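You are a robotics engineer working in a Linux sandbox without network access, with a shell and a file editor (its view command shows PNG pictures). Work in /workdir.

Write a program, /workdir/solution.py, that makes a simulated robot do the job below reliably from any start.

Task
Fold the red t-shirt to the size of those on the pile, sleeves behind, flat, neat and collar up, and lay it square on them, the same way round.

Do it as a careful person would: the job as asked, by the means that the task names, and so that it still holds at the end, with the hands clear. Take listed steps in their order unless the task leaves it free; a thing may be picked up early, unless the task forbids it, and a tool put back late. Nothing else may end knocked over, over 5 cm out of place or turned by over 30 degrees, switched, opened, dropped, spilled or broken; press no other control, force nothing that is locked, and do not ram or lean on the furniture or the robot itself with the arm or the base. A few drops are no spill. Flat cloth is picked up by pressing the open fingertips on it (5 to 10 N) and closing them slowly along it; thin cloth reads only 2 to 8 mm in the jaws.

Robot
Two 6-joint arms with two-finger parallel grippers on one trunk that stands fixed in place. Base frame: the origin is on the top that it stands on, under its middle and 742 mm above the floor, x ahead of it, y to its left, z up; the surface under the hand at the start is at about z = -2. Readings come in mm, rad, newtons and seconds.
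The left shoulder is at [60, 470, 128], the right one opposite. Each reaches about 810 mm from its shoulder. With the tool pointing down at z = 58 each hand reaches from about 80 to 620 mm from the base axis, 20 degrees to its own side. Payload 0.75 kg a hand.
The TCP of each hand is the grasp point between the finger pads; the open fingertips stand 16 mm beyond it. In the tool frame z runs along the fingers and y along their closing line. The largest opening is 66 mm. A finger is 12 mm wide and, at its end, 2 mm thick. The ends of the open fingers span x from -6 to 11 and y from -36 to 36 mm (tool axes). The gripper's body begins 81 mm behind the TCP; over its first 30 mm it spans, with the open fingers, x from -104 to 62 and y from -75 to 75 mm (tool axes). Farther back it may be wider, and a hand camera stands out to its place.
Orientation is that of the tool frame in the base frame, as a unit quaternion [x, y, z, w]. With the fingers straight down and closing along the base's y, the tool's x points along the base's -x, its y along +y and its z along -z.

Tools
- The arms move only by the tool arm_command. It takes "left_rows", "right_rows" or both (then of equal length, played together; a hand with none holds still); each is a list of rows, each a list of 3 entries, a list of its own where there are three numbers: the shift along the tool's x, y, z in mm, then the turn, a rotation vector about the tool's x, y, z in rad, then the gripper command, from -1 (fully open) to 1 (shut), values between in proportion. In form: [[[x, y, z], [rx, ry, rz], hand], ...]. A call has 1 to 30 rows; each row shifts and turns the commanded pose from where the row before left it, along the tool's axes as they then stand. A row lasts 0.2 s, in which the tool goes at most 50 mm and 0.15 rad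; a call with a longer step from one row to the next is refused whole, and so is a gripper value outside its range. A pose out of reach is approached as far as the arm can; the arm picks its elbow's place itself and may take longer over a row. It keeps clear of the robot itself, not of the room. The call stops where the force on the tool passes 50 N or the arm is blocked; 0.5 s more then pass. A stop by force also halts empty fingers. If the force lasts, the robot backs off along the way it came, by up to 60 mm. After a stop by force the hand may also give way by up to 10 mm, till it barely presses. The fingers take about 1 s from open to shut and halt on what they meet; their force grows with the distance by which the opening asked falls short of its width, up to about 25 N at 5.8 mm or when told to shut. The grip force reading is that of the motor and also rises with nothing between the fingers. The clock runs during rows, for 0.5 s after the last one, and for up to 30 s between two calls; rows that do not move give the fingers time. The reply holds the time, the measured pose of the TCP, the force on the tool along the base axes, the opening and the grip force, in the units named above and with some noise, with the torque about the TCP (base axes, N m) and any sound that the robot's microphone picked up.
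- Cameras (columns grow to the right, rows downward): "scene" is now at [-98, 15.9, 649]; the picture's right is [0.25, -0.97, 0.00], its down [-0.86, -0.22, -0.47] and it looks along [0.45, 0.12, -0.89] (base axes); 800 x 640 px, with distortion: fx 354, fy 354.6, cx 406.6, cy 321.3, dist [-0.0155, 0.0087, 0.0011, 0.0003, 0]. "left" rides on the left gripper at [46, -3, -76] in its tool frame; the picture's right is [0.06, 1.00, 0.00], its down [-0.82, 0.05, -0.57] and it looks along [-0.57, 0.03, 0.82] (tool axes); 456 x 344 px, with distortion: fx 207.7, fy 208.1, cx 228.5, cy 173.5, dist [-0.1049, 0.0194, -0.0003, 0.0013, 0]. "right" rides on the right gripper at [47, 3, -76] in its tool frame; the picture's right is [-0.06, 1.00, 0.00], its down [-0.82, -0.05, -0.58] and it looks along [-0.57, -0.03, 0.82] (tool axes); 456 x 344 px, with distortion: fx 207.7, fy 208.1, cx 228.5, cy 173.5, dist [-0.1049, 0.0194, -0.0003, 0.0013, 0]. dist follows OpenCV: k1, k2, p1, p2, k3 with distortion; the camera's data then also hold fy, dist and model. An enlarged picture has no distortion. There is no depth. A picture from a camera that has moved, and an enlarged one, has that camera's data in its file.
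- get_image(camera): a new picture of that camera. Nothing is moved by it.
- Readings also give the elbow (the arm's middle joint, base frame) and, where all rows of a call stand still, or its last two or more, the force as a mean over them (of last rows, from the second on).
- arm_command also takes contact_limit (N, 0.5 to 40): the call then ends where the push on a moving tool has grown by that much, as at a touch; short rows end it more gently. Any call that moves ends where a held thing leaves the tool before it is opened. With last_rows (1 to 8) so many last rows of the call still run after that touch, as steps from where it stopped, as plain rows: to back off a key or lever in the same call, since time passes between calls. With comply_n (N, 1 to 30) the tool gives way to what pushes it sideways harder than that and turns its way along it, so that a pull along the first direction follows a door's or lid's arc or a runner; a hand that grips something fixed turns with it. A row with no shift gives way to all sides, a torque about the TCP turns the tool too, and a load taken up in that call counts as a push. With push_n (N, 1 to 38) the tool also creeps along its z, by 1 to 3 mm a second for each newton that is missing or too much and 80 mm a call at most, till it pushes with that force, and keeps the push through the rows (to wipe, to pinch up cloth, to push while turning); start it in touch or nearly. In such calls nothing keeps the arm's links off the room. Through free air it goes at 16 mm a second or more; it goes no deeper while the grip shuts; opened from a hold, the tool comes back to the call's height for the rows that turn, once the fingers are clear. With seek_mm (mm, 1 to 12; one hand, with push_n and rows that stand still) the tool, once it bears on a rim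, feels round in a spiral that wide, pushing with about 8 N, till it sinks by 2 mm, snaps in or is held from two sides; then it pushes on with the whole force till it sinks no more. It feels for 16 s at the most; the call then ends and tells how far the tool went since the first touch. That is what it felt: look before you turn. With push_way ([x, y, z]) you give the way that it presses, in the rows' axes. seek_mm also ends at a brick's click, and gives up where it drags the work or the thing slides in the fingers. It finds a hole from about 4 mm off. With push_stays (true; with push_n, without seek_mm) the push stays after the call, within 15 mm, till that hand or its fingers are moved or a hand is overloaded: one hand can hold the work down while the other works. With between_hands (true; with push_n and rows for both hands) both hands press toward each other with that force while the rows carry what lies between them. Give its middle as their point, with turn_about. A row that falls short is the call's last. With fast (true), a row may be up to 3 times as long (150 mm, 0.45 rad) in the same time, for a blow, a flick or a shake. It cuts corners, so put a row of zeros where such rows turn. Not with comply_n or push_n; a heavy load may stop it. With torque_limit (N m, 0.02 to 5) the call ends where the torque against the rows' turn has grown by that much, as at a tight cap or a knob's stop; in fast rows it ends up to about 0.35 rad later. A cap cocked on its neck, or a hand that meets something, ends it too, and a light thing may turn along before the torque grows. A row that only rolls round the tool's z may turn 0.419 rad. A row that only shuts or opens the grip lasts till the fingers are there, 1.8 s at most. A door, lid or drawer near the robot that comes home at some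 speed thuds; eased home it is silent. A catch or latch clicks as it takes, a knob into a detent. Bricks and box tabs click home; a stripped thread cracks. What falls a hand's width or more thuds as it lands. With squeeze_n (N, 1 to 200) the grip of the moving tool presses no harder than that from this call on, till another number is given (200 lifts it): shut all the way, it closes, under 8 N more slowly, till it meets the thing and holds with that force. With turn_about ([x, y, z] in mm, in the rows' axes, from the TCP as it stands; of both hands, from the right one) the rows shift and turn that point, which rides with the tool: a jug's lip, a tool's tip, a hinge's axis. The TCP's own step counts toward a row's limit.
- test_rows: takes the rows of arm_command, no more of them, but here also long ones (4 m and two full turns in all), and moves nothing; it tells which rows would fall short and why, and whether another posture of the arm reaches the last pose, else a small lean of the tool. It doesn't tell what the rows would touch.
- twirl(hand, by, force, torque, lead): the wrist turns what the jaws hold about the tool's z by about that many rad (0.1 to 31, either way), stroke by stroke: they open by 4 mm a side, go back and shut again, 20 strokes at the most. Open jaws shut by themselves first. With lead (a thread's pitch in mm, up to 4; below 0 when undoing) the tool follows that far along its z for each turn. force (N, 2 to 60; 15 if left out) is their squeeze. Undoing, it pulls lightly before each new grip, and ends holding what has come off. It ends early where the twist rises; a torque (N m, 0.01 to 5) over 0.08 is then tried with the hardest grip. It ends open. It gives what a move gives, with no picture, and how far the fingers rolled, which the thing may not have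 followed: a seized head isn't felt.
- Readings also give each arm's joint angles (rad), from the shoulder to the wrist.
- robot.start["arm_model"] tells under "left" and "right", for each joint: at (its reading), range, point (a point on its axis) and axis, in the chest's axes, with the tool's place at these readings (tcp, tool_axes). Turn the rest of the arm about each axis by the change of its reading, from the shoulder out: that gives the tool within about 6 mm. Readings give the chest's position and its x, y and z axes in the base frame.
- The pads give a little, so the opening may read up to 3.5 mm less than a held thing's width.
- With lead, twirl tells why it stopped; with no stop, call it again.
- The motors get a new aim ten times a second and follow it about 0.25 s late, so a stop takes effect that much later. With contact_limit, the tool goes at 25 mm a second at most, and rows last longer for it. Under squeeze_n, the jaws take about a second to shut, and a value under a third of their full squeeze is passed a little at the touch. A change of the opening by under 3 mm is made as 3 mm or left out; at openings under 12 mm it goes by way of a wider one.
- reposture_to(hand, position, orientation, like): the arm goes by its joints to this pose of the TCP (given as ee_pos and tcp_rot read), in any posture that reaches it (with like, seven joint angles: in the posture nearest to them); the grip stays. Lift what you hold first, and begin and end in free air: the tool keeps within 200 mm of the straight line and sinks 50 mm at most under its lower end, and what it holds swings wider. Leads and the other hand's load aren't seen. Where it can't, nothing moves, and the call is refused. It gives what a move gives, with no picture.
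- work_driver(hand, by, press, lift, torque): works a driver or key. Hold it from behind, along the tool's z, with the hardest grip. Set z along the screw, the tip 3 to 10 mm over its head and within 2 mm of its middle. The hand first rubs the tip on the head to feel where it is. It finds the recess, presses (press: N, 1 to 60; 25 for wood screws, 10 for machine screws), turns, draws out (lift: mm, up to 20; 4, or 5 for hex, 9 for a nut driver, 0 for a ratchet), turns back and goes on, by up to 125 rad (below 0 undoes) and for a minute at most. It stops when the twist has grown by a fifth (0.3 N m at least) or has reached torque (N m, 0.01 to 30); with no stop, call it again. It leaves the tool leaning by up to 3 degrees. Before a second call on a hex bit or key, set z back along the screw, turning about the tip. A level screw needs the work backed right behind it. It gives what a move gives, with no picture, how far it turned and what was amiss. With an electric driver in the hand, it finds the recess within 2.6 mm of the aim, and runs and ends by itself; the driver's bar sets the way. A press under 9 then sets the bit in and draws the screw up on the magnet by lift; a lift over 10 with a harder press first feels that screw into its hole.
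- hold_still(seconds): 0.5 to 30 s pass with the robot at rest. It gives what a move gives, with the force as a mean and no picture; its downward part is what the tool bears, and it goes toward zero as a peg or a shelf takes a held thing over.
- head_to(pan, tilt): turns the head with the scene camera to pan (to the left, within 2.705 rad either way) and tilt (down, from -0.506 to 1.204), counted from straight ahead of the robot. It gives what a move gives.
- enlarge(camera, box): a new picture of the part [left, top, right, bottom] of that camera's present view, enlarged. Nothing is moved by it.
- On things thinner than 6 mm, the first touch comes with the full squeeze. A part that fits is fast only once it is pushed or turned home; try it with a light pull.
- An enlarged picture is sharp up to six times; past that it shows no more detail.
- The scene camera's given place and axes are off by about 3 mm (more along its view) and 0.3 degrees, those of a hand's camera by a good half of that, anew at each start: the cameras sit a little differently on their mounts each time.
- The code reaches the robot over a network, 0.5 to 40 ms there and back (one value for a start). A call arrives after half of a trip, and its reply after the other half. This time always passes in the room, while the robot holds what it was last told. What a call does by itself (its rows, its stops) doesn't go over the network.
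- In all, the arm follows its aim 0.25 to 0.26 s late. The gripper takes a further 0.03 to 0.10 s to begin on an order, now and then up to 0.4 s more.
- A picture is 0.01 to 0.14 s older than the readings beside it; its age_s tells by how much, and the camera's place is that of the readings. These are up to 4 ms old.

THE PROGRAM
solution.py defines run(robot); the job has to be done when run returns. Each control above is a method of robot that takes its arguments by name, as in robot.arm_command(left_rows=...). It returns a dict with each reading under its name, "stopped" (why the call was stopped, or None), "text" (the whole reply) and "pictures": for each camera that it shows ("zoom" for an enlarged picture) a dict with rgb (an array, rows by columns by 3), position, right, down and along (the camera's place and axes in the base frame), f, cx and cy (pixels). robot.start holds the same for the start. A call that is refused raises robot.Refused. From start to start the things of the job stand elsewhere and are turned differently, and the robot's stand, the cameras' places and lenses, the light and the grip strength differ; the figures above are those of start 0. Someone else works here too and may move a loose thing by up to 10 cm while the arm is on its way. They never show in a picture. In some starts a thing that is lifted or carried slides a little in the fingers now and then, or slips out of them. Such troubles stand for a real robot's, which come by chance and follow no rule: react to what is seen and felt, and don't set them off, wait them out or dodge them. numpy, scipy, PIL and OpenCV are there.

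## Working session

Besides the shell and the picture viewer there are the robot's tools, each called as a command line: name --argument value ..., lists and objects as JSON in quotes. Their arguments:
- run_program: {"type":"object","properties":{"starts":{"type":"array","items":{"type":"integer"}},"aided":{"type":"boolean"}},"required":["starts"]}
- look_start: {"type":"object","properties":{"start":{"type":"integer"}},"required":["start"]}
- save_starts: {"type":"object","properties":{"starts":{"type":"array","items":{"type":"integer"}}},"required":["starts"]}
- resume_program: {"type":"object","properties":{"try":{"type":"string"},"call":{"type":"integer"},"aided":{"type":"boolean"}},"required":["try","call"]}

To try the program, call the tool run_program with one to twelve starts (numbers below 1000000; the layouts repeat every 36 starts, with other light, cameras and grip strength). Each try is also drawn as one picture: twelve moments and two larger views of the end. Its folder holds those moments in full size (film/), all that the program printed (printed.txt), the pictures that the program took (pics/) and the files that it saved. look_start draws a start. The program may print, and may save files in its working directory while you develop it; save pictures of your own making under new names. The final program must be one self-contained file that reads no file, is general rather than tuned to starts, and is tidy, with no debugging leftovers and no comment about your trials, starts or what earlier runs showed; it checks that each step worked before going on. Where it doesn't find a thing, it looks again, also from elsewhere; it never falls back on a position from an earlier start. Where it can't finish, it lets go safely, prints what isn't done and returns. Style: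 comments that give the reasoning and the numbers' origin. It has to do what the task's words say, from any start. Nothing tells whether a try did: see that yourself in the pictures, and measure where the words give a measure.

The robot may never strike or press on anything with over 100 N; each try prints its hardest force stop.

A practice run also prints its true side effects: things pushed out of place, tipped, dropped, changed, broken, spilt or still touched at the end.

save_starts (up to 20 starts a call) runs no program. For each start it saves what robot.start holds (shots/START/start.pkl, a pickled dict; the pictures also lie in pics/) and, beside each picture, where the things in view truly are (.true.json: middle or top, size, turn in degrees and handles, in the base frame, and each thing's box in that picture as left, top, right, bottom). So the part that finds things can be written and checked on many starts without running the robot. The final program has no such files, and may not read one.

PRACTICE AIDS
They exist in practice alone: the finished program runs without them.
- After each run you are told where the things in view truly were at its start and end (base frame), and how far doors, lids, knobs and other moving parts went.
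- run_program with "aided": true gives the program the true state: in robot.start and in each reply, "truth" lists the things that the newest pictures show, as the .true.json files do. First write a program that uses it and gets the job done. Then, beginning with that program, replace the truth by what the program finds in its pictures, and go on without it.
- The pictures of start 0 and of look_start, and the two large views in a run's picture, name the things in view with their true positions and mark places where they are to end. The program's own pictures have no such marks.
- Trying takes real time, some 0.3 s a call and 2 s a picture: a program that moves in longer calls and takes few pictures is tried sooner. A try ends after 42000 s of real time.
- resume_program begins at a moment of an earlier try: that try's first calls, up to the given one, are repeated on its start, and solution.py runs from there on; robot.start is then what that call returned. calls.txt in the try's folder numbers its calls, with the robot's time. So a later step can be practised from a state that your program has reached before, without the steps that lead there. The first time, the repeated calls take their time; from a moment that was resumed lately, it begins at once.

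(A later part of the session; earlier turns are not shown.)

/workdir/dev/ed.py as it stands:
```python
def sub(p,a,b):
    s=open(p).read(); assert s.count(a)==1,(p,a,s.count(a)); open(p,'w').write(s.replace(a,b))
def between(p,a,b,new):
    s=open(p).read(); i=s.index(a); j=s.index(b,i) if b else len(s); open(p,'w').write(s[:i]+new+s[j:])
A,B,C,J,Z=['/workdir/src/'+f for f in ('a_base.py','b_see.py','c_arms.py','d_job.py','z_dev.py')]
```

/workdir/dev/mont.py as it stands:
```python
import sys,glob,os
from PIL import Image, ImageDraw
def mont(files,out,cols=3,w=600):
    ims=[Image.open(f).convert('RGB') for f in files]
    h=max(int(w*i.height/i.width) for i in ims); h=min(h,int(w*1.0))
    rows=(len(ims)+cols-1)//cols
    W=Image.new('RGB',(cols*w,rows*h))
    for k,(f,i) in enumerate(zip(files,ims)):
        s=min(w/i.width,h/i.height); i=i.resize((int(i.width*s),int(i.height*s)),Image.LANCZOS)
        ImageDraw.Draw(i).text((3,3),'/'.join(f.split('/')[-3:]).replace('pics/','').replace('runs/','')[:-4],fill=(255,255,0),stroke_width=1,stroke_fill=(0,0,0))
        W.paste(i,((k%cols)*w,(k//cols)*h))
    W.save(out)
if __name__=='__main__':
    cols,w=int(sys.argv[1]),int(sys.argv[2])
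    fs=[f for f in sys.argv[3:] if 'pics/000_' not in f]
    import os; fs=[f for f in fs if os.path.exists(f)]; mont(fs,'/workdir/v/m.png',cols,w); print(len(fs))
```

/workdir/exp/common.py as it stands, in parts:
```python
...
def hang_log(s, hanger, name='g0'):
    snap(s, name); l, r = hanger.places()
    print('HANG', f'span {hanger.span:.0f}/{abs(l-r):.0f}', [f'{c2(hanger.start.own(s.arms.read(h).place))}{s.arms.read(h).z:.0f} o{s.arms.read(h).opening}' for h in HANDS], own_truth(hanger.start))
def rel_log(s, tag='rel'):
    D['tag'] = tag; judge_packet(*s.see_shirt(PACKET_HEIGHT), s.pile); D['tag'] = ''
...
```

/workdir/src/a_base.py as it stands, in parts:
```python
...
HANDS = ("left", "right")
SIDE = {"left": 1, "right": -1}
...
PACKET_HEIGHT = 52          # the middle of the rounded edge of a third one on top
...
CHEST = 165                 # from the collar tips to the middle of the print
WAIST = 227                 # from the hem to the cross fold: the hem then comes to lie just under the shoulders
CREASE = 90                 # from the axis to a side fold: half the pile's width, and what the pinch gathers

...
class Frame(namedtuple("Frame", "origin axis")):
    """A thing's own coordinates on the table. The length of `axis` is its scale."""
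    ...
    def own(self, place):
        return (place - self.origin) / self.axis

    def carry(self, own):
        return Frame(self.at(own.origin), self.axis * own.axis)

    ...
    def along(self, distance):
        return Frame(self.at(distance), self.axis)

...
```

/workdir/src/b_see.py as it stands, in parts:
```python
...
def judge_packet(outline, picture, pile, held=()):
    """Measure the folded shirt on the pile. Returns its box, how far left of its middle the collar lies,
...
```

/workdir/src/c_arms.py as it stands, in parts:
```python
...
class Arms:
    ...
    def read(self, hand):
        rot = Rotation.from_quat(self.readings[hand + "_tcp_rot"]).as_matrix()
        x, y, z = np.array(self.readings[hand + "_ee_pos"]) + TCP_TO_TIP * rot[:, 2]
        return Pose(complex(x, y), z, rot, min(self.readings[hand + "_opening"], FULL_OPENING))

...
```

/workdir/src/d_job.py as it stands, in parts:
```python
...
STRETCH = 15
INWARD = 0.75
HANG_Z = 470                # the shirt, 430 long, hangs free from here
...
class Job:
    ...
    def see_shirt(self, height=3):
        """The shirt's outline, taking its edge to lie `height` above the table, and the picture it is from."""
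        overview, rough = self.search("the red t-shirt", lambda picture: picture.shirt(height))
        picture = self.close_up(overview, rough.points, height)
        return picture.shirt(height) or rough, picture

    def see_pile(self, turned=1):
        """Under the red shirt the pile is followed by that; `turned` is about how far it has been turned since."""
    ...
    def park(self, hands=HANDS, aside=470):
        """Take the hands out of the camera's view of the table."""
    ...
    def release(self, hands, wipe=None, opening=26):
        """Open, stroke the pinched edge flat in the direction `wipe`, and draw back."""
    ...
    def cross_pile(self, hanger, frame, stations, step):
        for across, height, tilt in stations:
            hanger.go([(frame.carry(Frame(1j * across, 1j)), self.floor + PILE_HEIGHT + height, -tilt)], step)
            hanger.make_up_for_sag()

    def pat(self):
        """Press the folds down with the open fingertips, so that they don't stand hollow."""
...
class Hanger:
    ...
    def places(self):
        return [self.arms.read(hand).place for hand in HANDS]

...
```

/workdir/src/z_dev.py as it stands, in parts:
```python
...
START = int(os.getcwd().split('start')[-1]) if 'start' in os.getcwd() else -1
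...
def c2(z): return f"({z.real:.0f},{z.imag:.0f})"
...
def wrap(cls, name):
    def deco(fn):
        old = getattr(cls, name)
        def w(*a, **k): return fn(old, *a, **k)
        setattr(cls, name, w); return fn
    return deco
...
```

```bash
cd /workdir && cat src/z_dev.py exp/common.py exp/e9.py exp/e10.py exp/e11.py; cat mk.sh dev/res.sh dev/sum.sh dev/last.sh dev/mk.sh
```

```text
# ================= DEV ONLY =================
import os, sys, time, pickle, traceback
from PIL import Image
START = int(os.getcwd().split('start')[-1]) if 'start' in os.getcwd() else -1
T0 = time.time(); D = {'n': 0, 'truth': [], 'raw': None, 'view': None, 'h': 0}
def c2(z): return f"({z.real:.0f},{z.imag:.0f})"
class Spy:
    def __init__(s, rb): s.rb = rb; s.start = rb.start; s.Refused = rb.Refused; s.calls = 0
    def __getattr__(s, name):
        f = getattr(s.rb, name)
        def g(**kw):
            r = f(**kw); s.calls += 1
            if r.get('pictures'):
                D['raw'] = list(r['pictures'].values())[0]
                if kw.get('camera') == 'scene': D['truth'] = r.get('truth') or []
            if name == 'arm_command':
                st = [x.name for x in traceback.extract_stack()[:-1] if x.name not in ('move', 'play', 'g', 'w')][-2:]
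                hs = [h for h in HANDS if h + '_rows' in kw]
                ex = [l.replace('approached as far as the arm can', '')[:170] for l in r['text'].split('\n') if 'reach' in l or 'sound' in l or 'short' in l]
                sp = (r['stopped'] or '').replace('the force on the tool changed by as much as was asked', 'touch').split(';')[0]
                print(f"#{s.calls} [{time.time()-T0:.0f} {r['time']:.1f}] {'/'.join(st)} n{len(kw[hs[0]+'_rows'])}", *[f"| {h[0]} {np.round(np.array(r[h+'_ee_pos'])+16*Rotation.from_quat(r[h+'_tcp_rot']).as_matrix()[:,2]).astype(int)} F{np.round(r[h+'_contact_force']).astype(int)} o{r[h+'_opening']}" for h in hs], sp, ex or '')
            return r
        return g
def topv(raw, x0, x1, y0, y1, z, s=1.):
    p = Picture(raw); X, Y = np.meshgrid(np.arange(x1, x0, -s), np.arange(y1, y0, -s), indexing='ij')
    P = (np.stack([X, Y, np.full(X.shape, z)], -1) - p.position) @ p.axes.T; x, y = P[..., 0] / P[..., 2], P[..., 1] / P[..., 2]
    r2 = x * x + y * y; k = 1 + p.distortion[0] * r2 + p.distortion[1] * r2 * r2
    return cv2.remap(raw['rgb'], (p.lens[0, 0] * x * k + p.lens[0, 2]).astype(np.float32), (p.lens[1, 1] * y * k + p.lens[1, 2]).astype(np.float32), cv2.INTER_LINEAR)
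def wrap(cls, name):
    def deco(fn):
        old = getattr(cls, name)
        def w(*a, **k): return fn(old, *a, **k)
        setattr(cls, name, w); return fn
    return deco
def red_truth(): return next((t for t in D['truth'] if t['name'] == 'red t-shirt'), None)
@wrap(Job, 'see_shirt')
def _(old, s, height=3):
    o, p = old(s, height); D['n'] += 1; t = red_truth(); n = f"t{D['n']:02d}"
    pickle.dump((D['raw'], t, D['truth']), open(n + '.pkl', 'wb'))
    lo = complex(o.points.real.min(), o.points.imag.min()); hi = complex(o.points.real.max(), o.points.imag.max()); m = (lo + hi) / 2
    R = 300 if max((hi - lo).real, (hi - lo).imag) > 310 else 175; sc = R / 250
    x1, y1 = m.real + R, m.imag + R; tv = topv(D['raw'], x1 - 2 * R + .01, x1, y1 - 2 * R + .01, y1, TABLE_Z + height, sc).copy()
    P = lambda z: (int((y1 - z.imag) / sc), int((x1 - z.real) / sc))
    for x in range(0, 700, 100): cv2.putText(tv, f'-{x}', (0, P(x + 0j)[1] + 4), 0, .4, (0, 160, 255))
    for y in range(-700, 700, 100): cv2.putText(tv, f'|{y}', (P(y * 1j)[0] - 2, 495), 0, .4, (0, 160, 255))
    if t and 'own_corners' in t:
        for i, c in enumerate(t['own_corners'] + [t['neck']]): q = P(complex(*c[:2])); cv2.circle(tv, q, 3, (0, 0, 255), -1); cv2.putText(tv, str(i), q, 0, .5, (0, 0, 255))
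    D['view'] = (n, tv, P); Image.fromarray(tv).save(n + '.png')
    print('LOOK', n, f'call {s.robot.calls} area {o.area/1000:.0f}', t and {k: (np.array(v).astype(int).tolist() if k != 'lies_open' else v) for k, v in t.items() if k not in ('name', 'box', 'corners')})
    return o, p
@wrap(Job, 'pinch')
def _(old, s, grips, outline, *a, **k):
    n, tv, P = D['view']; poses = plan_pinch(grips)
    for h, g in grips.items():
        cv2.line(tv, P(g.place - g.outward * g.opening / 2), P(g.place + g.outward * g.opening / 2), (0, 255, 0) if h == 'left' else (0, 255, 255), 2)
        print('PINCH', h, c2(g.place), f'out {np.degrees(np.angle(g.outward)):.0f}', poses and f'facing {np.degrees(np.angle(poses[h].facing)):.0f} lean {poses[h].lean:.2f}')
    Image.fromarray(tv).save(n + '.png')
    return old(s, grips, outline, *a, **k)
@wrap(Job, 'view')
def _(old, s, hand):
    r = old(s, hand); r[0].raw = D['raw']; r[0].hand = hand; return r
_he = hand_error
def hand_error(views, outline, place, floor=None):
    box = {}
    def tr(f, e, a):
        if f.f_code.co_name == 'hand_error' and e == 'return': box.update(f.f_locals)
    sys.setprofile(tr); r = _he(views, outline, place, floor); sys.setprofile(None); D['h'] += 1; n = f"h{D['h']:02d}"
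    pickle.dump(([(v.raw, tuple(p)) for v, p in views], outline.points, outline.height, place, floor, red_truth()), open(n + '.pkl', 'wb'))
    if 'error' not in box: print('  sight', n, 'nothing'); return r
    e = box['error']; print('  sight', views[0][0].hand, n, r is not None and c2(r), f"z {e[2]:.0f} rot {np.round(e[3:] * 100).astype(int)} agree {box['agreeing']:.2f}")
    pic, pose = views[-1]; q = Picture(pic.raw); R = Rotation.from_rotvec(e[3:]); t = pose.point((0, 0, 0))
    q.position = t + e[:3] + R.apply(q.position - t); q.axes = R.apply(q.axes); im = pic.raw['rgb'].copy(); P3 = xyz(np.r_[outline.points[::2], place], TABLE_Z + outline.height)
    ok = ((P3 - q.position) @ q.axes[2]) > .5 * np.linalg.norm(P3 - q.position, axis=1)
    for k, px in enumerate(q.pixels(P3)):
        if ok[k]: cv2.circle(im, tuple(px.astype(int).tolist()), *((4, (0, 255, 0)) if k == len(P3) - 1 else (1, (0, 0, 255))), -1)
    Image.fromarray(im).save(n + '.png'); return r
@wrap(Job, 'slack')
def _(old, s):
    r = old(s); print(f"  slack {r:.0f} span {abs(s.arms.read('left').place-s.arms.read('right').place):.0f}"); return r
def own_truth(f):
    t = red_truth(); return t and [c2(f.own(complex(*q[:2]))) + f'{q[2]:.0f}' for q in t['own_corners'] + [t['neck']]]
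_ff = find_flat
def find_flat(o, chest, leeway):
    r = _ff(o, chest, leeway); hem = find_square_end(o, chest, 190)
    if hem: print('FLAT', bool(r), f'{abs(hem.axis):.2f} len {hem.own(o.points).real.max():.0f} free {free_length(o, hem):.0f}', chest and c2(hem.own(chest.origin)), own_truth(r or hem))
    return r
_jp = judge_packet
def judge_packet(o, p, pile, held=()):
    b, aside, faults = r = _jp(o, p, pile, held); t = red_truth(); g = next((q for q in D['truth'] if 'green' in q['name']), None); D['ptop'] = ptop = D.get('ptop') or 32
    print('PACK', D.get('tag', ''), D['view'][0], c2(pile.frame.own(b.frame.origin)), f'{np.degrees(np.angle(b.frame.axis / pile.frame.axis)):.0f} {b.length:.0f}x{b.width:.0f} col {aside:.0f}',
          ' '.join(f'{k}{v*100:.0f}' for k, v in zip('LWEBJSCV', faults.values())), t and f"| mean {t['centre'][2]-ptop:.0f} top {t['top_z']-ptop:.0f} " + ' '.join(own_truth(pile.frame)), g and 'green ' + c2(pile.frame.own(complex(*g['centre'][:2]))))
    G = pile.frame.at(grid(-150 - 130j, 149 + 129j, 1))[::-1, ::-1]; px = p.pixels(xyz(G, TABLE_Z + PACKET_HEIGHT)).astype(np.float32); im = cv2.remap(D['raw']['rgb'], px[..., 0], px[..., 1], 1).copy()
    P = lambda q: (int(130 - pile.frame.own(q).imag), int(150 - pile.frame.own(q).real))
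    for B, c in ((pile, (0, 160, 0)), (b, (0, 0, 255))): cv2.polylines(im, [np.array([P(q) for q in B.corners()[[0, 1, 3, 2]]])], True, c, 1)
    cv2.putText(im, D.get('tag', '') + f' {max(faults.values()):.2f}', (2, 295), 0, .5, (0, 0, 255)); Image.fromarray(im).save('p' + D['view'][0][1:] + '.png')
    pickle.dump(tuple(pile.frame) + tuple(pile[1:]), open('p' + D['view'][0][1:] + '.pkl', 'wb'))
    return r
@wrap(Job, 'inspect')
def _(old, s, k):
    D['tag'] = 'free'
    try: return old(s, k)
    finally: D['tag'] = ''
@wrap(Job, 'shove')
def _(old, s, p):
    print(f'PUSH {c2(p[0].place)}->{c2(p[-2].place)} f{np.degrees(np.angle(p[0].facing)):4.0f}>{np.degrees(np.angle(p[-1].facing)):4.0f} l{p[0].lean:.2f}'); return old(s, p)
for _n in ('lay_by_corners', 'lay_by_hem', 'turn_over', 'pat', 'drag', 'halve', 'take_off', 'return_pile'):
    @wrap(Job, _n)
    def _(old, s, *a, _n=_n):
        print('DO', _n, f'call {s.robot.calls} [{time.time()-T0:.0f}]')
        if time.time() - T0 > D.get('limit', 1e9) and _n != 'return_pile': raise TimeoutError
        return old(s, *a)
_fh = find_halved
def find_halved(o, p, laid):
    r = _fh(o, p, laid)
    if r: print('HALF', c2(laid.own(r.frame.origin)), f'{np.degrees(np.angle(r.frame.axis / laid.axis)):.0f}', c2(r.frame.own(find_chest(o, p).origin)), own_truth(r.frame), 'collar', c2(r.collar), 'hem-sh', r.hem and round((r.hem - r.shoulder).real))
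    return r
@wrap(Job, 'see_pile')
def _(old, s, *a):
    b = old(s, *a); g = next((q for q in D['truth'] if 'green' in q['name']), None)
    if g and not s.top: D['ptop'] = g['top_z']
    print('PILE', c2(b.frame.origin), f'{np.degrees(np.angle(b.frame.axis)):.0f} {b.length:.0f}x{b.width:.0f}', *[t['name'][7] + c2(complex(*t['centre'][:2])) for t in D['truth'] if 'folded' in t['name']]); return b
_run = run
def run(robot):
    sys.stdout = open('log.txt', 'w', buffering=1)
    try: (globals().get('experiment') or _run)(Spy(robot))
    except Exception: traceback.print_exc(file=sys.stdout)
def snap(s, name, cam='scene'):
    s.picture(cam); im = Image.fromarray(D['raw']['rgb'])
    (im.crop((170, 20, 620, 416)) if cam == 'scene' else im).save(name + '.png')
def hang_log(s, hanger, name='g0'):
    snap(s, name); l, r = hanger.places()
    print('HANG', f'span {hanger.span:.0f}/{abs(l-r):.0f}', [f'{c2(hanger.start.own(s.arms.read(h).place))}{s.arms.read(h).z:.0f} o{s.arms.read(h).opening}' for h in HANDS], own_truth(hanger.start))
def rel_log(s, tag='rel'):
    D['tag'] = tag; judge_packet(*s.see_shirt(PACKET_HEIGHT), s.pile); D['tag'] = ''
@wrap(Job, 'pinch')
def _(old, s, grips, outline):
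    r = old(s, grips, outline)
    if any(g.dip for g in grips.values()):
        for h in grips: snap(s, 'k' + h[0], h)
    return r
def resumed_hang(robot, l0=.61, ax=-48):
    """Job and hanger for a moment at which the halved shirt hangs"""
    s = Job(robot)
    for h in HANDS: s.arms.aim[h] = s.arms.aim[h]._replace(opening=0)
    hg = Tenter(s.arms, FULL_ROLL); u = turn(np.radians(ax))
    hg.start = Frame(hg.start.at(170), 1j * u)
    for h, f, l, d in (('left', -1j * u, 0, .12), ('right', 1j * u, l0, .14)):
        hg.pinched[h] = s.arms.aim[h]._replace(rot=leaning(SIDE[h] * u * d) @ orientation(f, l * f))
    s.see_pile(); s.floor = -9
    return s, hg
def try_lay(s, hg, path, aim, tag, step=30, lift=True):
    frame = s.pile.frame.carry(aim); s.cross_pile(hg, frame, path, step); D['tag'] = tag
    judge_packet(*s.see_shirt(PACKET_HEIGHT), s.pile, hg.places())
    if lift: s.cross_pile(hg, frame, [(20, 120, 0.5), (0, 240, 0.2), (70, 370, 0)], 46)
    return frame
INWARD = (0.7, 1.05)[START % 2]
def hang_log(s, hanger):
    s.picture('scene'); print('HANG', STRETCH, INWARD, [f'{c2(hanger.start.own(s.arms.read(h).place))}{s.arms.read(h).z:.0f} o{s.arms.read(h).opening}' for h in HANDS], own_truth(hanger.start))
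@wrap(Job, 'stack')
def _(old, s, hanger, middle, strictness):
    hang_log(s, hanger)
    old(s, hanger, middle, 9)
    D['tag'] = 'rel'; judge_packet(*s.see_shirt(PACKET_HEIGHT), s.pile); D['tag'] = ''
    raise TimeoutError
_nr = nearest_reachable
def nearest_reachable(h, p):
    q = _nr(h, p); print('    ', h, c2(p.place), round(p.z), 'swing', round(Rotation.from_matrix(p.rot.T @ q.rot).magnitude(), 2), joints(h, q).round(2)); return q
D['limit'] = 1800
def experiment(robot):
    global INWARD
    s = Job(robot); s.see_pile(); s.survey()
    hanger, middle = s.lift_halved(choose_workplace(s.taken))
    hang_log(s, hanger)
    for k, (tilt, lam) in enumerate(((-.6, 1), (-.6, 1.7), (0, 1.7), (.7, 1.7), (.7, 1), (0, 1)), 1):
        hanger.go([(hanger.start.along(-170), 395, -tilt, lam)]); robot.hold_still(seconds=.5); hang_log(s, hanger, f'g{k}')
def experiment(robot):
    global INWARD
    s, hg = resumed_hang(robot); aim = Frame(10 - 12j, 1); end = [(-33, 55, 0.7), (45, 36, 0.7), (81, 24, 0.7)]
    INWARD = 1.2
    try_lay(s, hg, zigzag(182), aim, 'old1.2')
    try_lay(s, hg, [(160, 345, 0), (-95, 200, .3), (-90, 140, .5)] + end, aim, 'drag')
    try_lay(s, hg, [(115, 370, -.4), (-101, 140, 0), (-33, 55, .3), (45, 36, 0.5), (81, 24, 0.7)], aim, 'lowtilt', lift=False)
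#!/bin/bash
# mk.sh [exp file] : dev build ; mk.sh final : clean build
cd /workdir
if [ "$1" = final ]; then cat src/[a-y]_*.py > solution.py; else cat src/[a-y]_*.py src/z_dev.py $1 > solution.py; fi
python3 -m py_compile solution.py && wc -l solution.py
#!/bin/bash
# res.sh cols width [pattern]: packet lines and pictures of the newest run
cd /workdir; date; d=$(ls -dt runs/* | head -1); grep -E "^(PACK|HANG|Trace|[A-Za-z]*Error|Failed)|reach|stopped.*(left the|force)${3:+|$3}" $d/log.txt | cut -c1-200; tail -1 $d/log.txt | cut -c1-100; python3 dev/mont.py $1 $2 $d/p??.png
#!/bin/bash
for d in $(ls -d /workdir/runs/$1_start* | sort -V); do echo -n "== ${d##*start}: "; grep -vE "^(#|LOOK|PINCH|PILE|FLAT|HANG|  sight|  slack|    |  File|Traceback|$)" $d/log.txt | sed -E 's/^DO (\S+).*/\1/; s/^PUSH.*/push/; s/^PACK (\S*) .*/[\1]/; s/lay_by_//; s/^HALF.*hem-sh (.*)/H\1/; s/the shirt would not lie neatly: //; s/Attempt (.) failed:/A\1!/' | cut -c1-${2:-110} | tr '\n' ' '; echo; done
#!/bin/bash
# last.sh RUN N cols width : the last N top views of every start
F=""; for d in $(ls -d /workdir/runs/$1_start* | sort -V); do F="$F $(ls $d/t??.png | tail -$2)"; done; python3 /workdir/dev/mont.py $3 $4 $F
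#!/bin/bash
# mock runs in parallel, short summary
for s in "$@"; do timeout 500 python3 /workdir/dev/mock.py $s >/dev/null & done; wait
for s in "$@"; do echo -n "== $s: "; grep -vE "^(#|LOOK|PINCH|PILE|FLAT|HALF|HANG|  sight|  slack|    )" /tmp/mock/000_start$s/log.txt | sed -E 's/^DO (\S+).*/\1/; s/^PUSH.*/push/; s/^PACK (\S*) .*/[\1]/; s/lay_by_//' | cut -c1-110 | uniq | head -${N:-30} | tr '\n' ' '; echo; done
```

```bash
cd /workdir && grep -E "^PACK" runs/043_start29/log.txt | cut -c1-220; python3 dev/mont.py 3 420 runs/043_start29/t0?.png runs/043_start29/p0?.png
```

```text
PACK old1.2 t01 (12,3) -8 209x172 col 8 L34 W62 E118 B40 J45 S65 C32 V36 | mean 14 top 48 (93,43)42 (73,8)36 (26,9)35 (35,-28)55 (107,-5)43 green (4,1)
PACK drag t02 (2,-8) 1 212x188 col -2 L21 W1 E44 B9 J153 S40 C8 V36 | mean 10 top 44 (92,41)40 (48,4)36 (-2,26)35 (44,-22)48 (108,-7)39 green (3,2)
PACK lowtilt t03 (-5,-4) 3 237x178 col -8 L78 W37 E75 B7 J111 S73 C32 V47 | mean 11 top 48 (95,43)37 (41,29)36 (-21,45)34 (34,-33)52 (108,-12)47 green (3,2)
6
```

View /workdir/v/m.png

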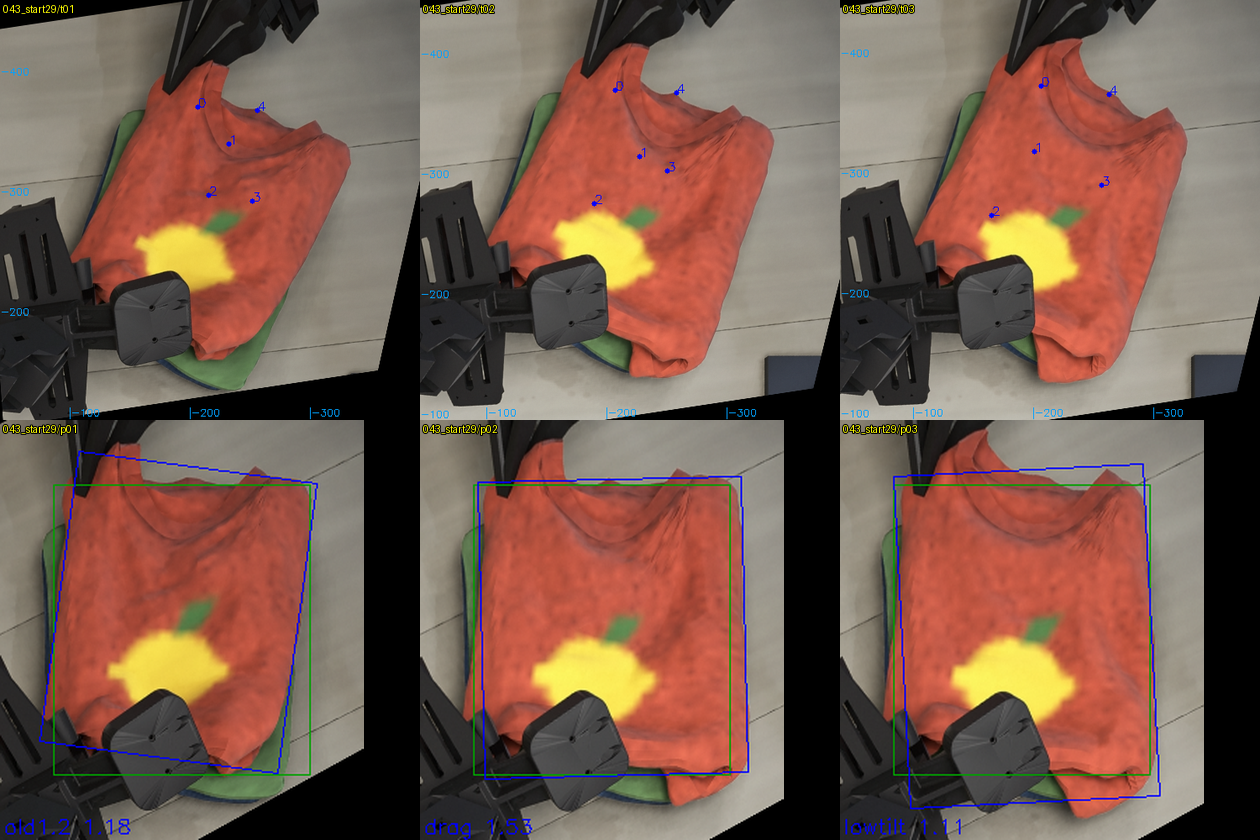

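```bash
cd /workdir && for d in $(ls -d runs/038_start* | sort -V); do echo "== ${d##*start}"; grep -E "^(FLAT True|HALF|HANG|PACK)" $d/log.txt | tail -5 | cut -c1-190; done; python3 dev/mont.py 8 200 runs/038_start*/p??.png
```

```text
== 0
FLAT True 1.02 len 440 free 254 (261,3) ['(-225,154)2', '(-227,-153)9', '(80,-197)-1', '(68,172)-1', '(193,-4)1']
HALF (-16,6) 3 (53,3) ['(211,150)0', '(212,-157)3', '(108,-175)-1', '(89,163)-1', '(206,-17)6'] collar (222,-3) hem-sh 27
HANG 10 0.7 ['(-171,99)396 o3.2', '(-170,-90)385 o2.2'] ['(-165,-96)340', '(-168,-47)148', '(-250,76)87', '(-137,22)291', '(-216,-71)290']
PACK  t08 (-3,-18) -1 236x205 col -16 L20 W92 E132 B20 J69 S53 C64 V49 | mean 12 top 38 (94,42)50 (50,5)40 (-77,-8)39 (-2,-11)61 (88,-31)48 green (1,2)
PACK rel t09 (-4,-21) -3 234x204 col -26 L13 W90 E152 B22 J68 S57 C104 V41 | mean 11 top 37 (97,35)40 (50,3)40 (-77,-10)39 (-1,-15)60 (88,-36)48 green (2,1)
== 3
FLAT True 1.01 len 444 free 253 (263,3) ['(-225,151)7', '(-229,-148)7', '(79,-141)-3', '(60,198)0', '(192,-4)-2']
FLAT True 1.01 len 444 free 253 (263,3) ['(-225,151)7', '(-229,-148)7', '(79,-141)-3', '(60,198)0', '(192,-4)-2']
HALF (-14,9) 4 (45,3) ['(208,155)-1', '(211,-161)-2', '(96,-174)-3', '(97,196)-3', '(195,-20)2'] collar (202,-19) hem-sh 45
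FLAT True 1.01 len 440 free 252 (261,5) ['(-230,155)-2', '(-229,-148)8', '(84,-164)-3', '(79,166)-3', '(191,-11)-2']
== 4
FLAT True 1.01 len 438 free 259 (264,3) ['(-227,150)4', '(-223,-150)7', '(85,-226)-7', '(74,177)-7', '(197,-9)-6']
HALF (-20,5) 1 (53,7) ['(209,150)0', '(200,-166)-2', '(96,-186)-7', '(93,178)-7', '(208,-10)-1'] collar (222,1) hem-sh 18
HANG 10 0.7 ['(-170,98)391 o2.0', '(-168,-97)385 o2.4'] ['(-163,-106)362', '(-156,-68)126', '(-218,53)52', '(-136,-9)270', '(-210,-83)272']
PACK  t08 (-14,9) -0 238x165 col -36 L64 W84 E88 B40 J41 S48 C144 V70 | mean 12 top 38 (99,66)34 (72,52)33 (-68,91)22 (17,-5)49 (82,-45)51 green (4,-6)
PACK rel t09 (-18,7) 1 236x167 col 20 L58 W73 E111 B40 J105 S39 C80 V74 | mean 11 top 37 (98,65)33 (72,51)34 (-68,89)23 (17,-8)47 (83,-47)50 green (4,-7)
== 8
FLAT True 0.99 len 430 free 242 (255,-2) ['(-214,130)2', '(-219,-144)2', '(94,-231)-4', '(16,188)14', '(157,-20)13']
HALF (-15,3) 3 (62,-1) ['(182,154)-3', '(195,-148)1', '(111,-236)-4', '(99,201)-4', '(215,-6)3'] collar (229,-7) hem-sh -1
HANG 10 0.7 ['(-169,94)391 o2.4', '(-170,-91)385 o2.6'] ['(-152,-87)337', '(-134,-50)143', '(-242,3)56', '(-119,-20)290', '(-208,-111)289']
PACK  t07 (11,-5) 7 235x185 col -14 L49 W0 E107 B0 J20 S47 C56 V63 | mean 16 top 49 (74,44)46 (63,46)36 (0,50)35 (23,10)62 (123,-16)43 green (-0,2)
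PACK rel t08 (10,-7) 6 232x187 col -32 L38 W7 E93 B0 J58 S33 C128 V60 | mean 15 top 45 (72,40)41 (62,44)36 (-0,48)35 (23,7)62 (124,-21)38 green (-1,1)
== 12
FLAT True 1.01 len 427 free 245 (262,-3) ['(-228,147)7', '(-231,-154)2', '(104,-239)0', '(103,233)9', '(183,-9)0']
HALF (-15,8) 1 (52,-3) ['(208,146)-4', '(212,-154)6', '(93,-187)-4', '(105,204)-2', '(209,-17)6'] collar (221,-15) hem-sh 23
HANG 10 0.7 ['(-168,90)390 o3.4', '(-168,-88)386 o2.7'] ['(-155,-87)327', '(-152,-62)149', '(-227,35)58', '(-112,-8)287', '(-208,-91)282']
PACK  t11 (-7,9) -4 216x181 col -24 L55 W4 E81 B0 J84 S61 C96 V49 | mean 16 top 49 (84,34)37 (71,16)36 (-38,63)34 (22,20)45 (91,-19)40 green (1,-2)
PACK rel t12 (-6,7) -6 216x181 col -22 L56 W4 E89 B0 J74 S27 C88 V41 | mean 15 top 47 (85,32)37 (70,15)36 (-37,60)35 (22,17)45 (93,-21)42 green (2,-3)
== 19
FLAT True 1.00 len 446 free 260 (264,-2) ['(-218,151)8', '(-223,-140)6', '(71,-181)-3', '(90,219)-1', '(195,-9)-3']
FLAT True 1.00 len 446 free 260 (264,-2) ['(-218,151)8', '(-223,-140)6', '(71,-181)-3', '(90,219)-1', '(195,-9)-3']
HALF (-18,9) 3 (55,2) ['(190,156)-1', '(199,-144)7', '(72,-202)-3', '(108,200)-3', '(199,-22)3'] collar (222,-14) hem-sh 6
== 20
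FLAT True 1.02 len 440 free 260 (260,-1) ['(-221,150)13', '(-218,-153)5', '(77,-174)-5', '(81,193)-5', '(204,-5)-4']
HALF (-28,7) -1 (57,-7) ['(208,134)-4', '(194,-165)1', '(108,-187)-5', '(101,184)-5', '(225,-5)-3'] collar (230,-3) hem-sh 5
HANG 10 0.7 ['(-167,95)390 o3.3', '(-168,-98)387 o1.9'] ['(-173,-92)334', '(-146,-58)152', '(-220,5)69', '(-129,-18)273', '(-206,-99)307']
PACK  t11 (-10,12) -4 231x177 col -18 L34 W30 E96 B40 J36 S66 C72 V46 | mean 18 top 57 (85,30)42 (40,42)35 (-15,60)34 (14,21)55 (96,-6)42 green (5,-2)
PACK rel t12 (-11,10) -5 223x179 col -4 L2 W24 E91 B40 J49 S43 C16 V42 | mean 17 top 56 (83,26)36 (41,42)35 (-15,59)35 (14,18)53 (96,-10)39 green (6,-3)
== 23
FLAT True 1.00 len 441 free 250 (263,2) ['(-214,154)8', '(-213,-141)9', '(86,-147)-2', '(93,149)-2', '(203,6)-1']
HALF (-9,-3) 3 (54,6) ['(186,166)0', '(199,-147)-1', '(104,-178)-2', '(104,156)2', '(204,5)4'] collar (221,4) hem-sh 4
HANG 10 1.05 ['(-168,89)390 o3.9', '(-170,-86)384 o1.7'] ['(-172,-84)344', '(-142,4)129', '(-243,55)78', '(-150,0)333', '(-213,-80)285']
PACK  t09 (-29,-9) 1 235x187 col -14 L83 W7 E165 B13 J63 S64 C56 V40 | mean 10 top 37 (75,49)46 (-9,49)38 (-54,5)38 (4,-26)57 (83,-16)42 green (5,4)
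PACK rel t10 (-34,-9) -1 230x191 col 8 L64 W25 E172 B0 J56 S43 C32 V63 | mean 9 top 35 (73,47)39 (-9,48)39 (-55,4)38 (2,-25)56 (83,-18)42 green (5,3)
== 25
FLAT True 1.01 len 430 free 244 (262,7) ['(-222,161)-8', '(-221,-149)2', '(111,-185)-9', '(101,180)-9', '(199,2)-8']
HALF (-18,-3) -1 (44,10) ['(224,141)-8', '(187,-162)-8', '(130,-181)-9', '(87,182)-9', '(200,14)-3'] collar (213,18) hem-sh 35
HANG 10 1.05 ['(-168,103)391 o2.0', '(-168,-99)386 o2.4'] ['(-168,-93)381', '(-180,-37)96', '(-210,83)52', '(-136,21)261', '(-202,-55)260']
PACK  t12 (-20,11) -1 251x159 col 6 L91 W67 E131 B40 J59 S65 C24 V85 | mean 13 top 46 (100,79)46 (47,48)31 (-84,90)24 (-17,4)62 (64,-42)57 green (7,-2)
PACK rel t13 (-22,10) -5 253x164 col 16 L99 W44 E163 B40 J22 S53 C64 V75 | mean 13 top 44 (110,76)34 (47,46)31 (-83,89)25 (-15,-0)62 (65,-45)54 green (8,-3)
== 26
FLAT True 1.00 len 440 free 253 (263,3) ['(-202,132)2', '(-217,-143)2', '(83,-174)-8', '(87,157)-8', '(205,-8)-7']
FLAT True 1.00 len 440 free 253 (263,3) ['(-202,132)2', '(-217,-143)2', '(83,-174)-8', '(87,157)-8', '(205,-8)-7']
== 29
FLAT True 1.01 len 431 free 260 (264,7) ['(-213,153)6', '(-230,-152)0', '(68,-190)-5', '(95,151)-5', '(196,-11)-4']
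HALF (-27,3) -2 (59,8) ['(188,142)5', '(187,-151)-4', '(117,-170)-4', '(115,151)-3', '(217,-7)-4'] collar (216,-6) hem-sh 8
HANG 10 1.05 ['(-169,87)392 o4.1', '(-171,-83)386 o3.1'] ['(-154,-93)364', '(-120,-6)138', '(-238,11)77', '(-144,-17)278', '(-199,-96)303']
PACK  t09 (-21,14) 1 226x176 col -14 L33 W45 E108 B40 J72 S79 C56 V60 | mean 13 top 41 (80,66)36 (-1,73)35 (-26,26)35 (9,15)54 (87,-5)37 green (4,1)
PACK rel t10 (-20,16) -5 228x178 col -6 L43 W39 E134 B40 J45 S37 C24 V61 | mean 12 top 40 (80,63)36 (-2,71)36 (-26,23)35 (10,12)54 (87,-6)37 green (5,-1)
== 31
FLAT True 1.01 len 436 free 255 (261,1) ['(-230,163)0', '(-224,-138)4', '(92,-151)-4', '(87,172)-4', '(194,2)-4']
HALF (1,-4) -1 (47,8) ['(198,166)-4', '(204,-151)4', '(102,-176)-4', '(95,171)-4', '(190,10)1'] collar (212,10) hem-sh 26
HANG 10 1.05 ['(-169,90)390 o3.2', '(-171,-90)385 o2.9'] ['(-169,-105)347', '(-191,-89)135', '(-222,38)59', '(-141,1)308', '(-216,-78)287']
PACK  t11 (-3,8) -2 224x173 col -20 L15 W16 E56 B0 J149 S67 C80 V50 | mean 11 top 45 (98,51)41 (97,10)37 (-62,73)33 (7,16)44 (76,-22)46 green (0,4)
PACK rel t12 (-6,13) -3 223x188 col -14 L21 W46 E100 B0 J117 S50 C56 V59 | mean 11 top 46 (98,52)39 (97,9)37 (-62,71)34 (8,14)43 (77,-23)46 green (1,3)
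18
```

View /workdir/v/m.png

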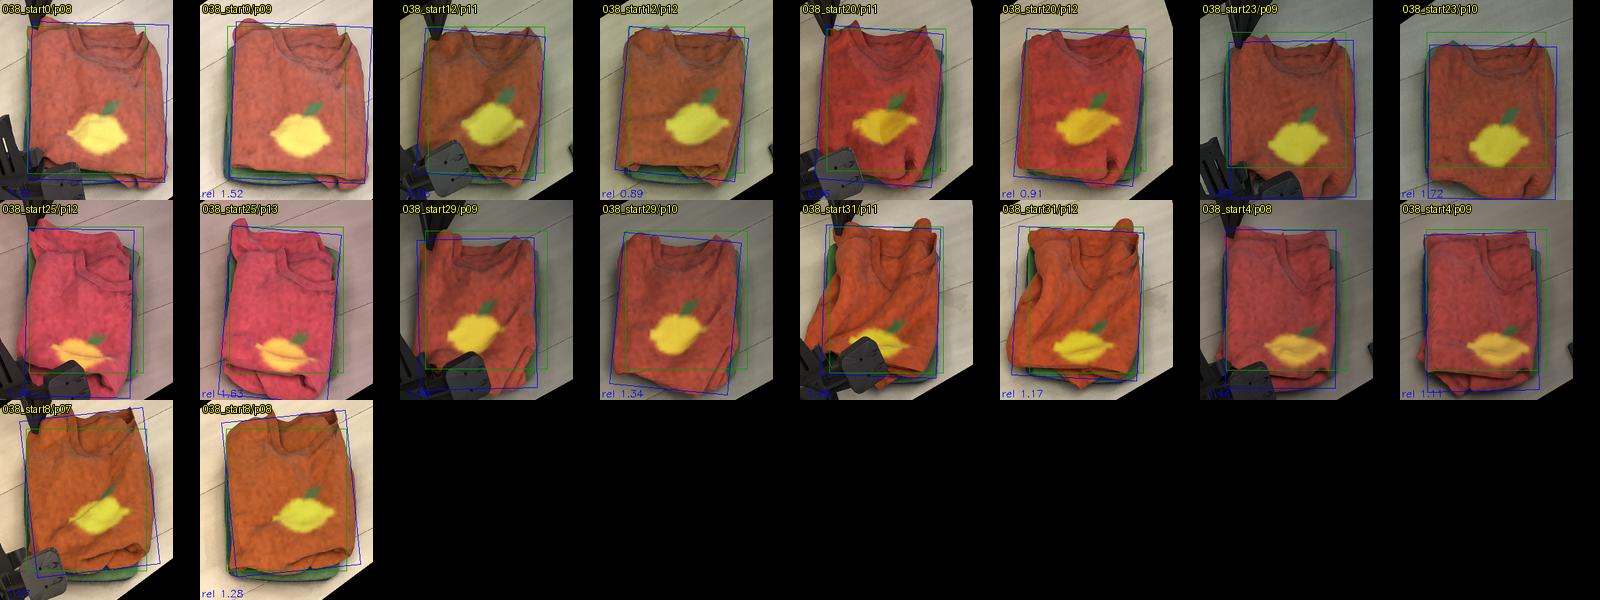

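```bash
cd /workdir
python3 - <<'E'
exec(open('dev/ed.py').read())
sub(A,'WAIST = 227 ','WAIST = 224 ')
sub(A,'CREASE = 90 ','CREASE = 93 ')
sub(J,'INWARD = 0.75','INWARD = 1.1')
E
cat > exp/e12.py <<'E'
SLOPE = [0]
@wrap(Tenter, 'poses')
def _(old, s, frame, z, tilt=0, inward=1):
    keep = s.sag; s.sag = {h: keep[h] - SIDE[h] * SLOPE[0] for h in HANDS}
    try: return old(s, frame, z, tilt, inward)
    finally: s.sag = keep
def lay2(s, hg, path, aim, tag, lift=True):
    frame = s.pile.frame.carry(aim); span = hg.span
    for across, height, tilt, shift, slope, slack in path:
        SLOPE[0] = slope; hg.span = span - slack
        s.cross_pile(hg, frame.along(shift), [(across, height, tilt)], 30)
    SLOPE[0] = 0; D['tag'] = tag; hg.span = span
    b = judge_packet(*s.see_shirt(PACKET_HEIGHT), s.pile, hg.places())[0]
    if lift: s.cross_pile(hg, frame, [(20, 120, 0.5), (0, 240, 0.2), (90, 370, 0)], 46)
    return frame, b
END = [(-33, 55, .7, 0, 0, 0), (45, 36, .7, 0, 0, 0), (83, 24, .7, 0, 0, 8)]
VAR = {'A': [(160, 345, 0, 0, 0, 0), (-95, 200, .3, 0, 0, 0), (-90, 140, .5, 0, 0, 0)] + END,
       'B': [(160, 345, 0, 45, 0, 0), (-95, 200, .3, 10, 0, 0), (-90, 140, .5, 5, 0, 0)] + END,
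       'C': [(160, 345, 0, 0, 22, 0), (-95, 200, .3, 0, 15, 0), (-90, 140, .5, 0, 5, 0)] + END,
       'D': [(135, 358, 0, 0, 0, 0), (-95, 170, .5, 0, 0, 0), (-92, 140, .6, 0, 0, 0)] + END}
@wrap(Job, 'stack')
def _(old, s, hg, middle, strictness):
    hang_log(s, hg); s.see_pile(); aim = Frame(middle + 12 - 5j, 1)
    order = ('ABCD' * 2)[START % 4:][:4]
    for k in order:
        frame, s.top = lay2(s, hg, VAR[k], aim, k, k != order[-1])
        error = s.pile.frame.own(s.top.frame.origin); print('AIM', c2(aim.origin - middle), 'pile', c2(s.pile.frame.origin))
        aim = Frame(aim.origin - .6 * error, 1)
    s.release(HANDS, wipe={hand: -14 * SIDE[hand] * frame.ahead for hand in HANDS}, opening=18); s.park(aside=560)
    rel_log(s); D['limit'] = 1e9; s.pat(); rel_log(s, 'pat')
    raise TimeoutError
D['limit'] = 2000
E
./mk.sh "exp/common.py exp/e12.py" && bash dev/mk.sh 0 29 && tail -5 /tmp/mock/000_start0/log.txt | cut -c1-200
```

```text
1673 solution.py
== 0: push corners hem halve [A] AIM (12,-5) pile (284,-235) [B] AIM (13,-0) pile (284,-235) [C] AIM (14,1) pile (284,-235) [D] AIM (14,2) pile (284,-235) MOCK no room left [ 228. -114.   54.] MOCK no room left [ 222. -111.   54.] MOCK no room left [ 222. -111.   76.] MOCK no room left [ 222. -111.   98.] [rel] pat [pat] Traceback (most recent call last):   File "solution.py", line 1611, in run   File "solution.py", line 1474, in run   File "solution.py", line 1467, in carry_out   File "solution.py", line 1375, in attempt   File "solution.py", line 1518, in w   File "solution.py", line 1672, in _ TimeoutError 
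== 29: push corners hem halve [B] AIM (12,-5) pile (266,-226) [C] AIM (14,-0) pile (266,-226) [D] AIM (14,1) pile (266,-226) [A] AIM (14,2) pile (266,-226) [rel] pat [pat] Traceback (most recent call last):   File "solution.py", line 1611, in run   File "solution.py", line 1474, in run   File "solution.py", line 1467, in carry_out   File "solution.py", line 1375, in attempt   File "solution.py", line 1518, in w   File "solution.py", line 1672, in _ TimeoutError 
    def w(*a, **k): return fn(old, *a, **k)
                           ~~^^^^^^^^^^^^^^
  File "solution.py", line 1672, in _
    raise TimeoutError
TimeoutError
```

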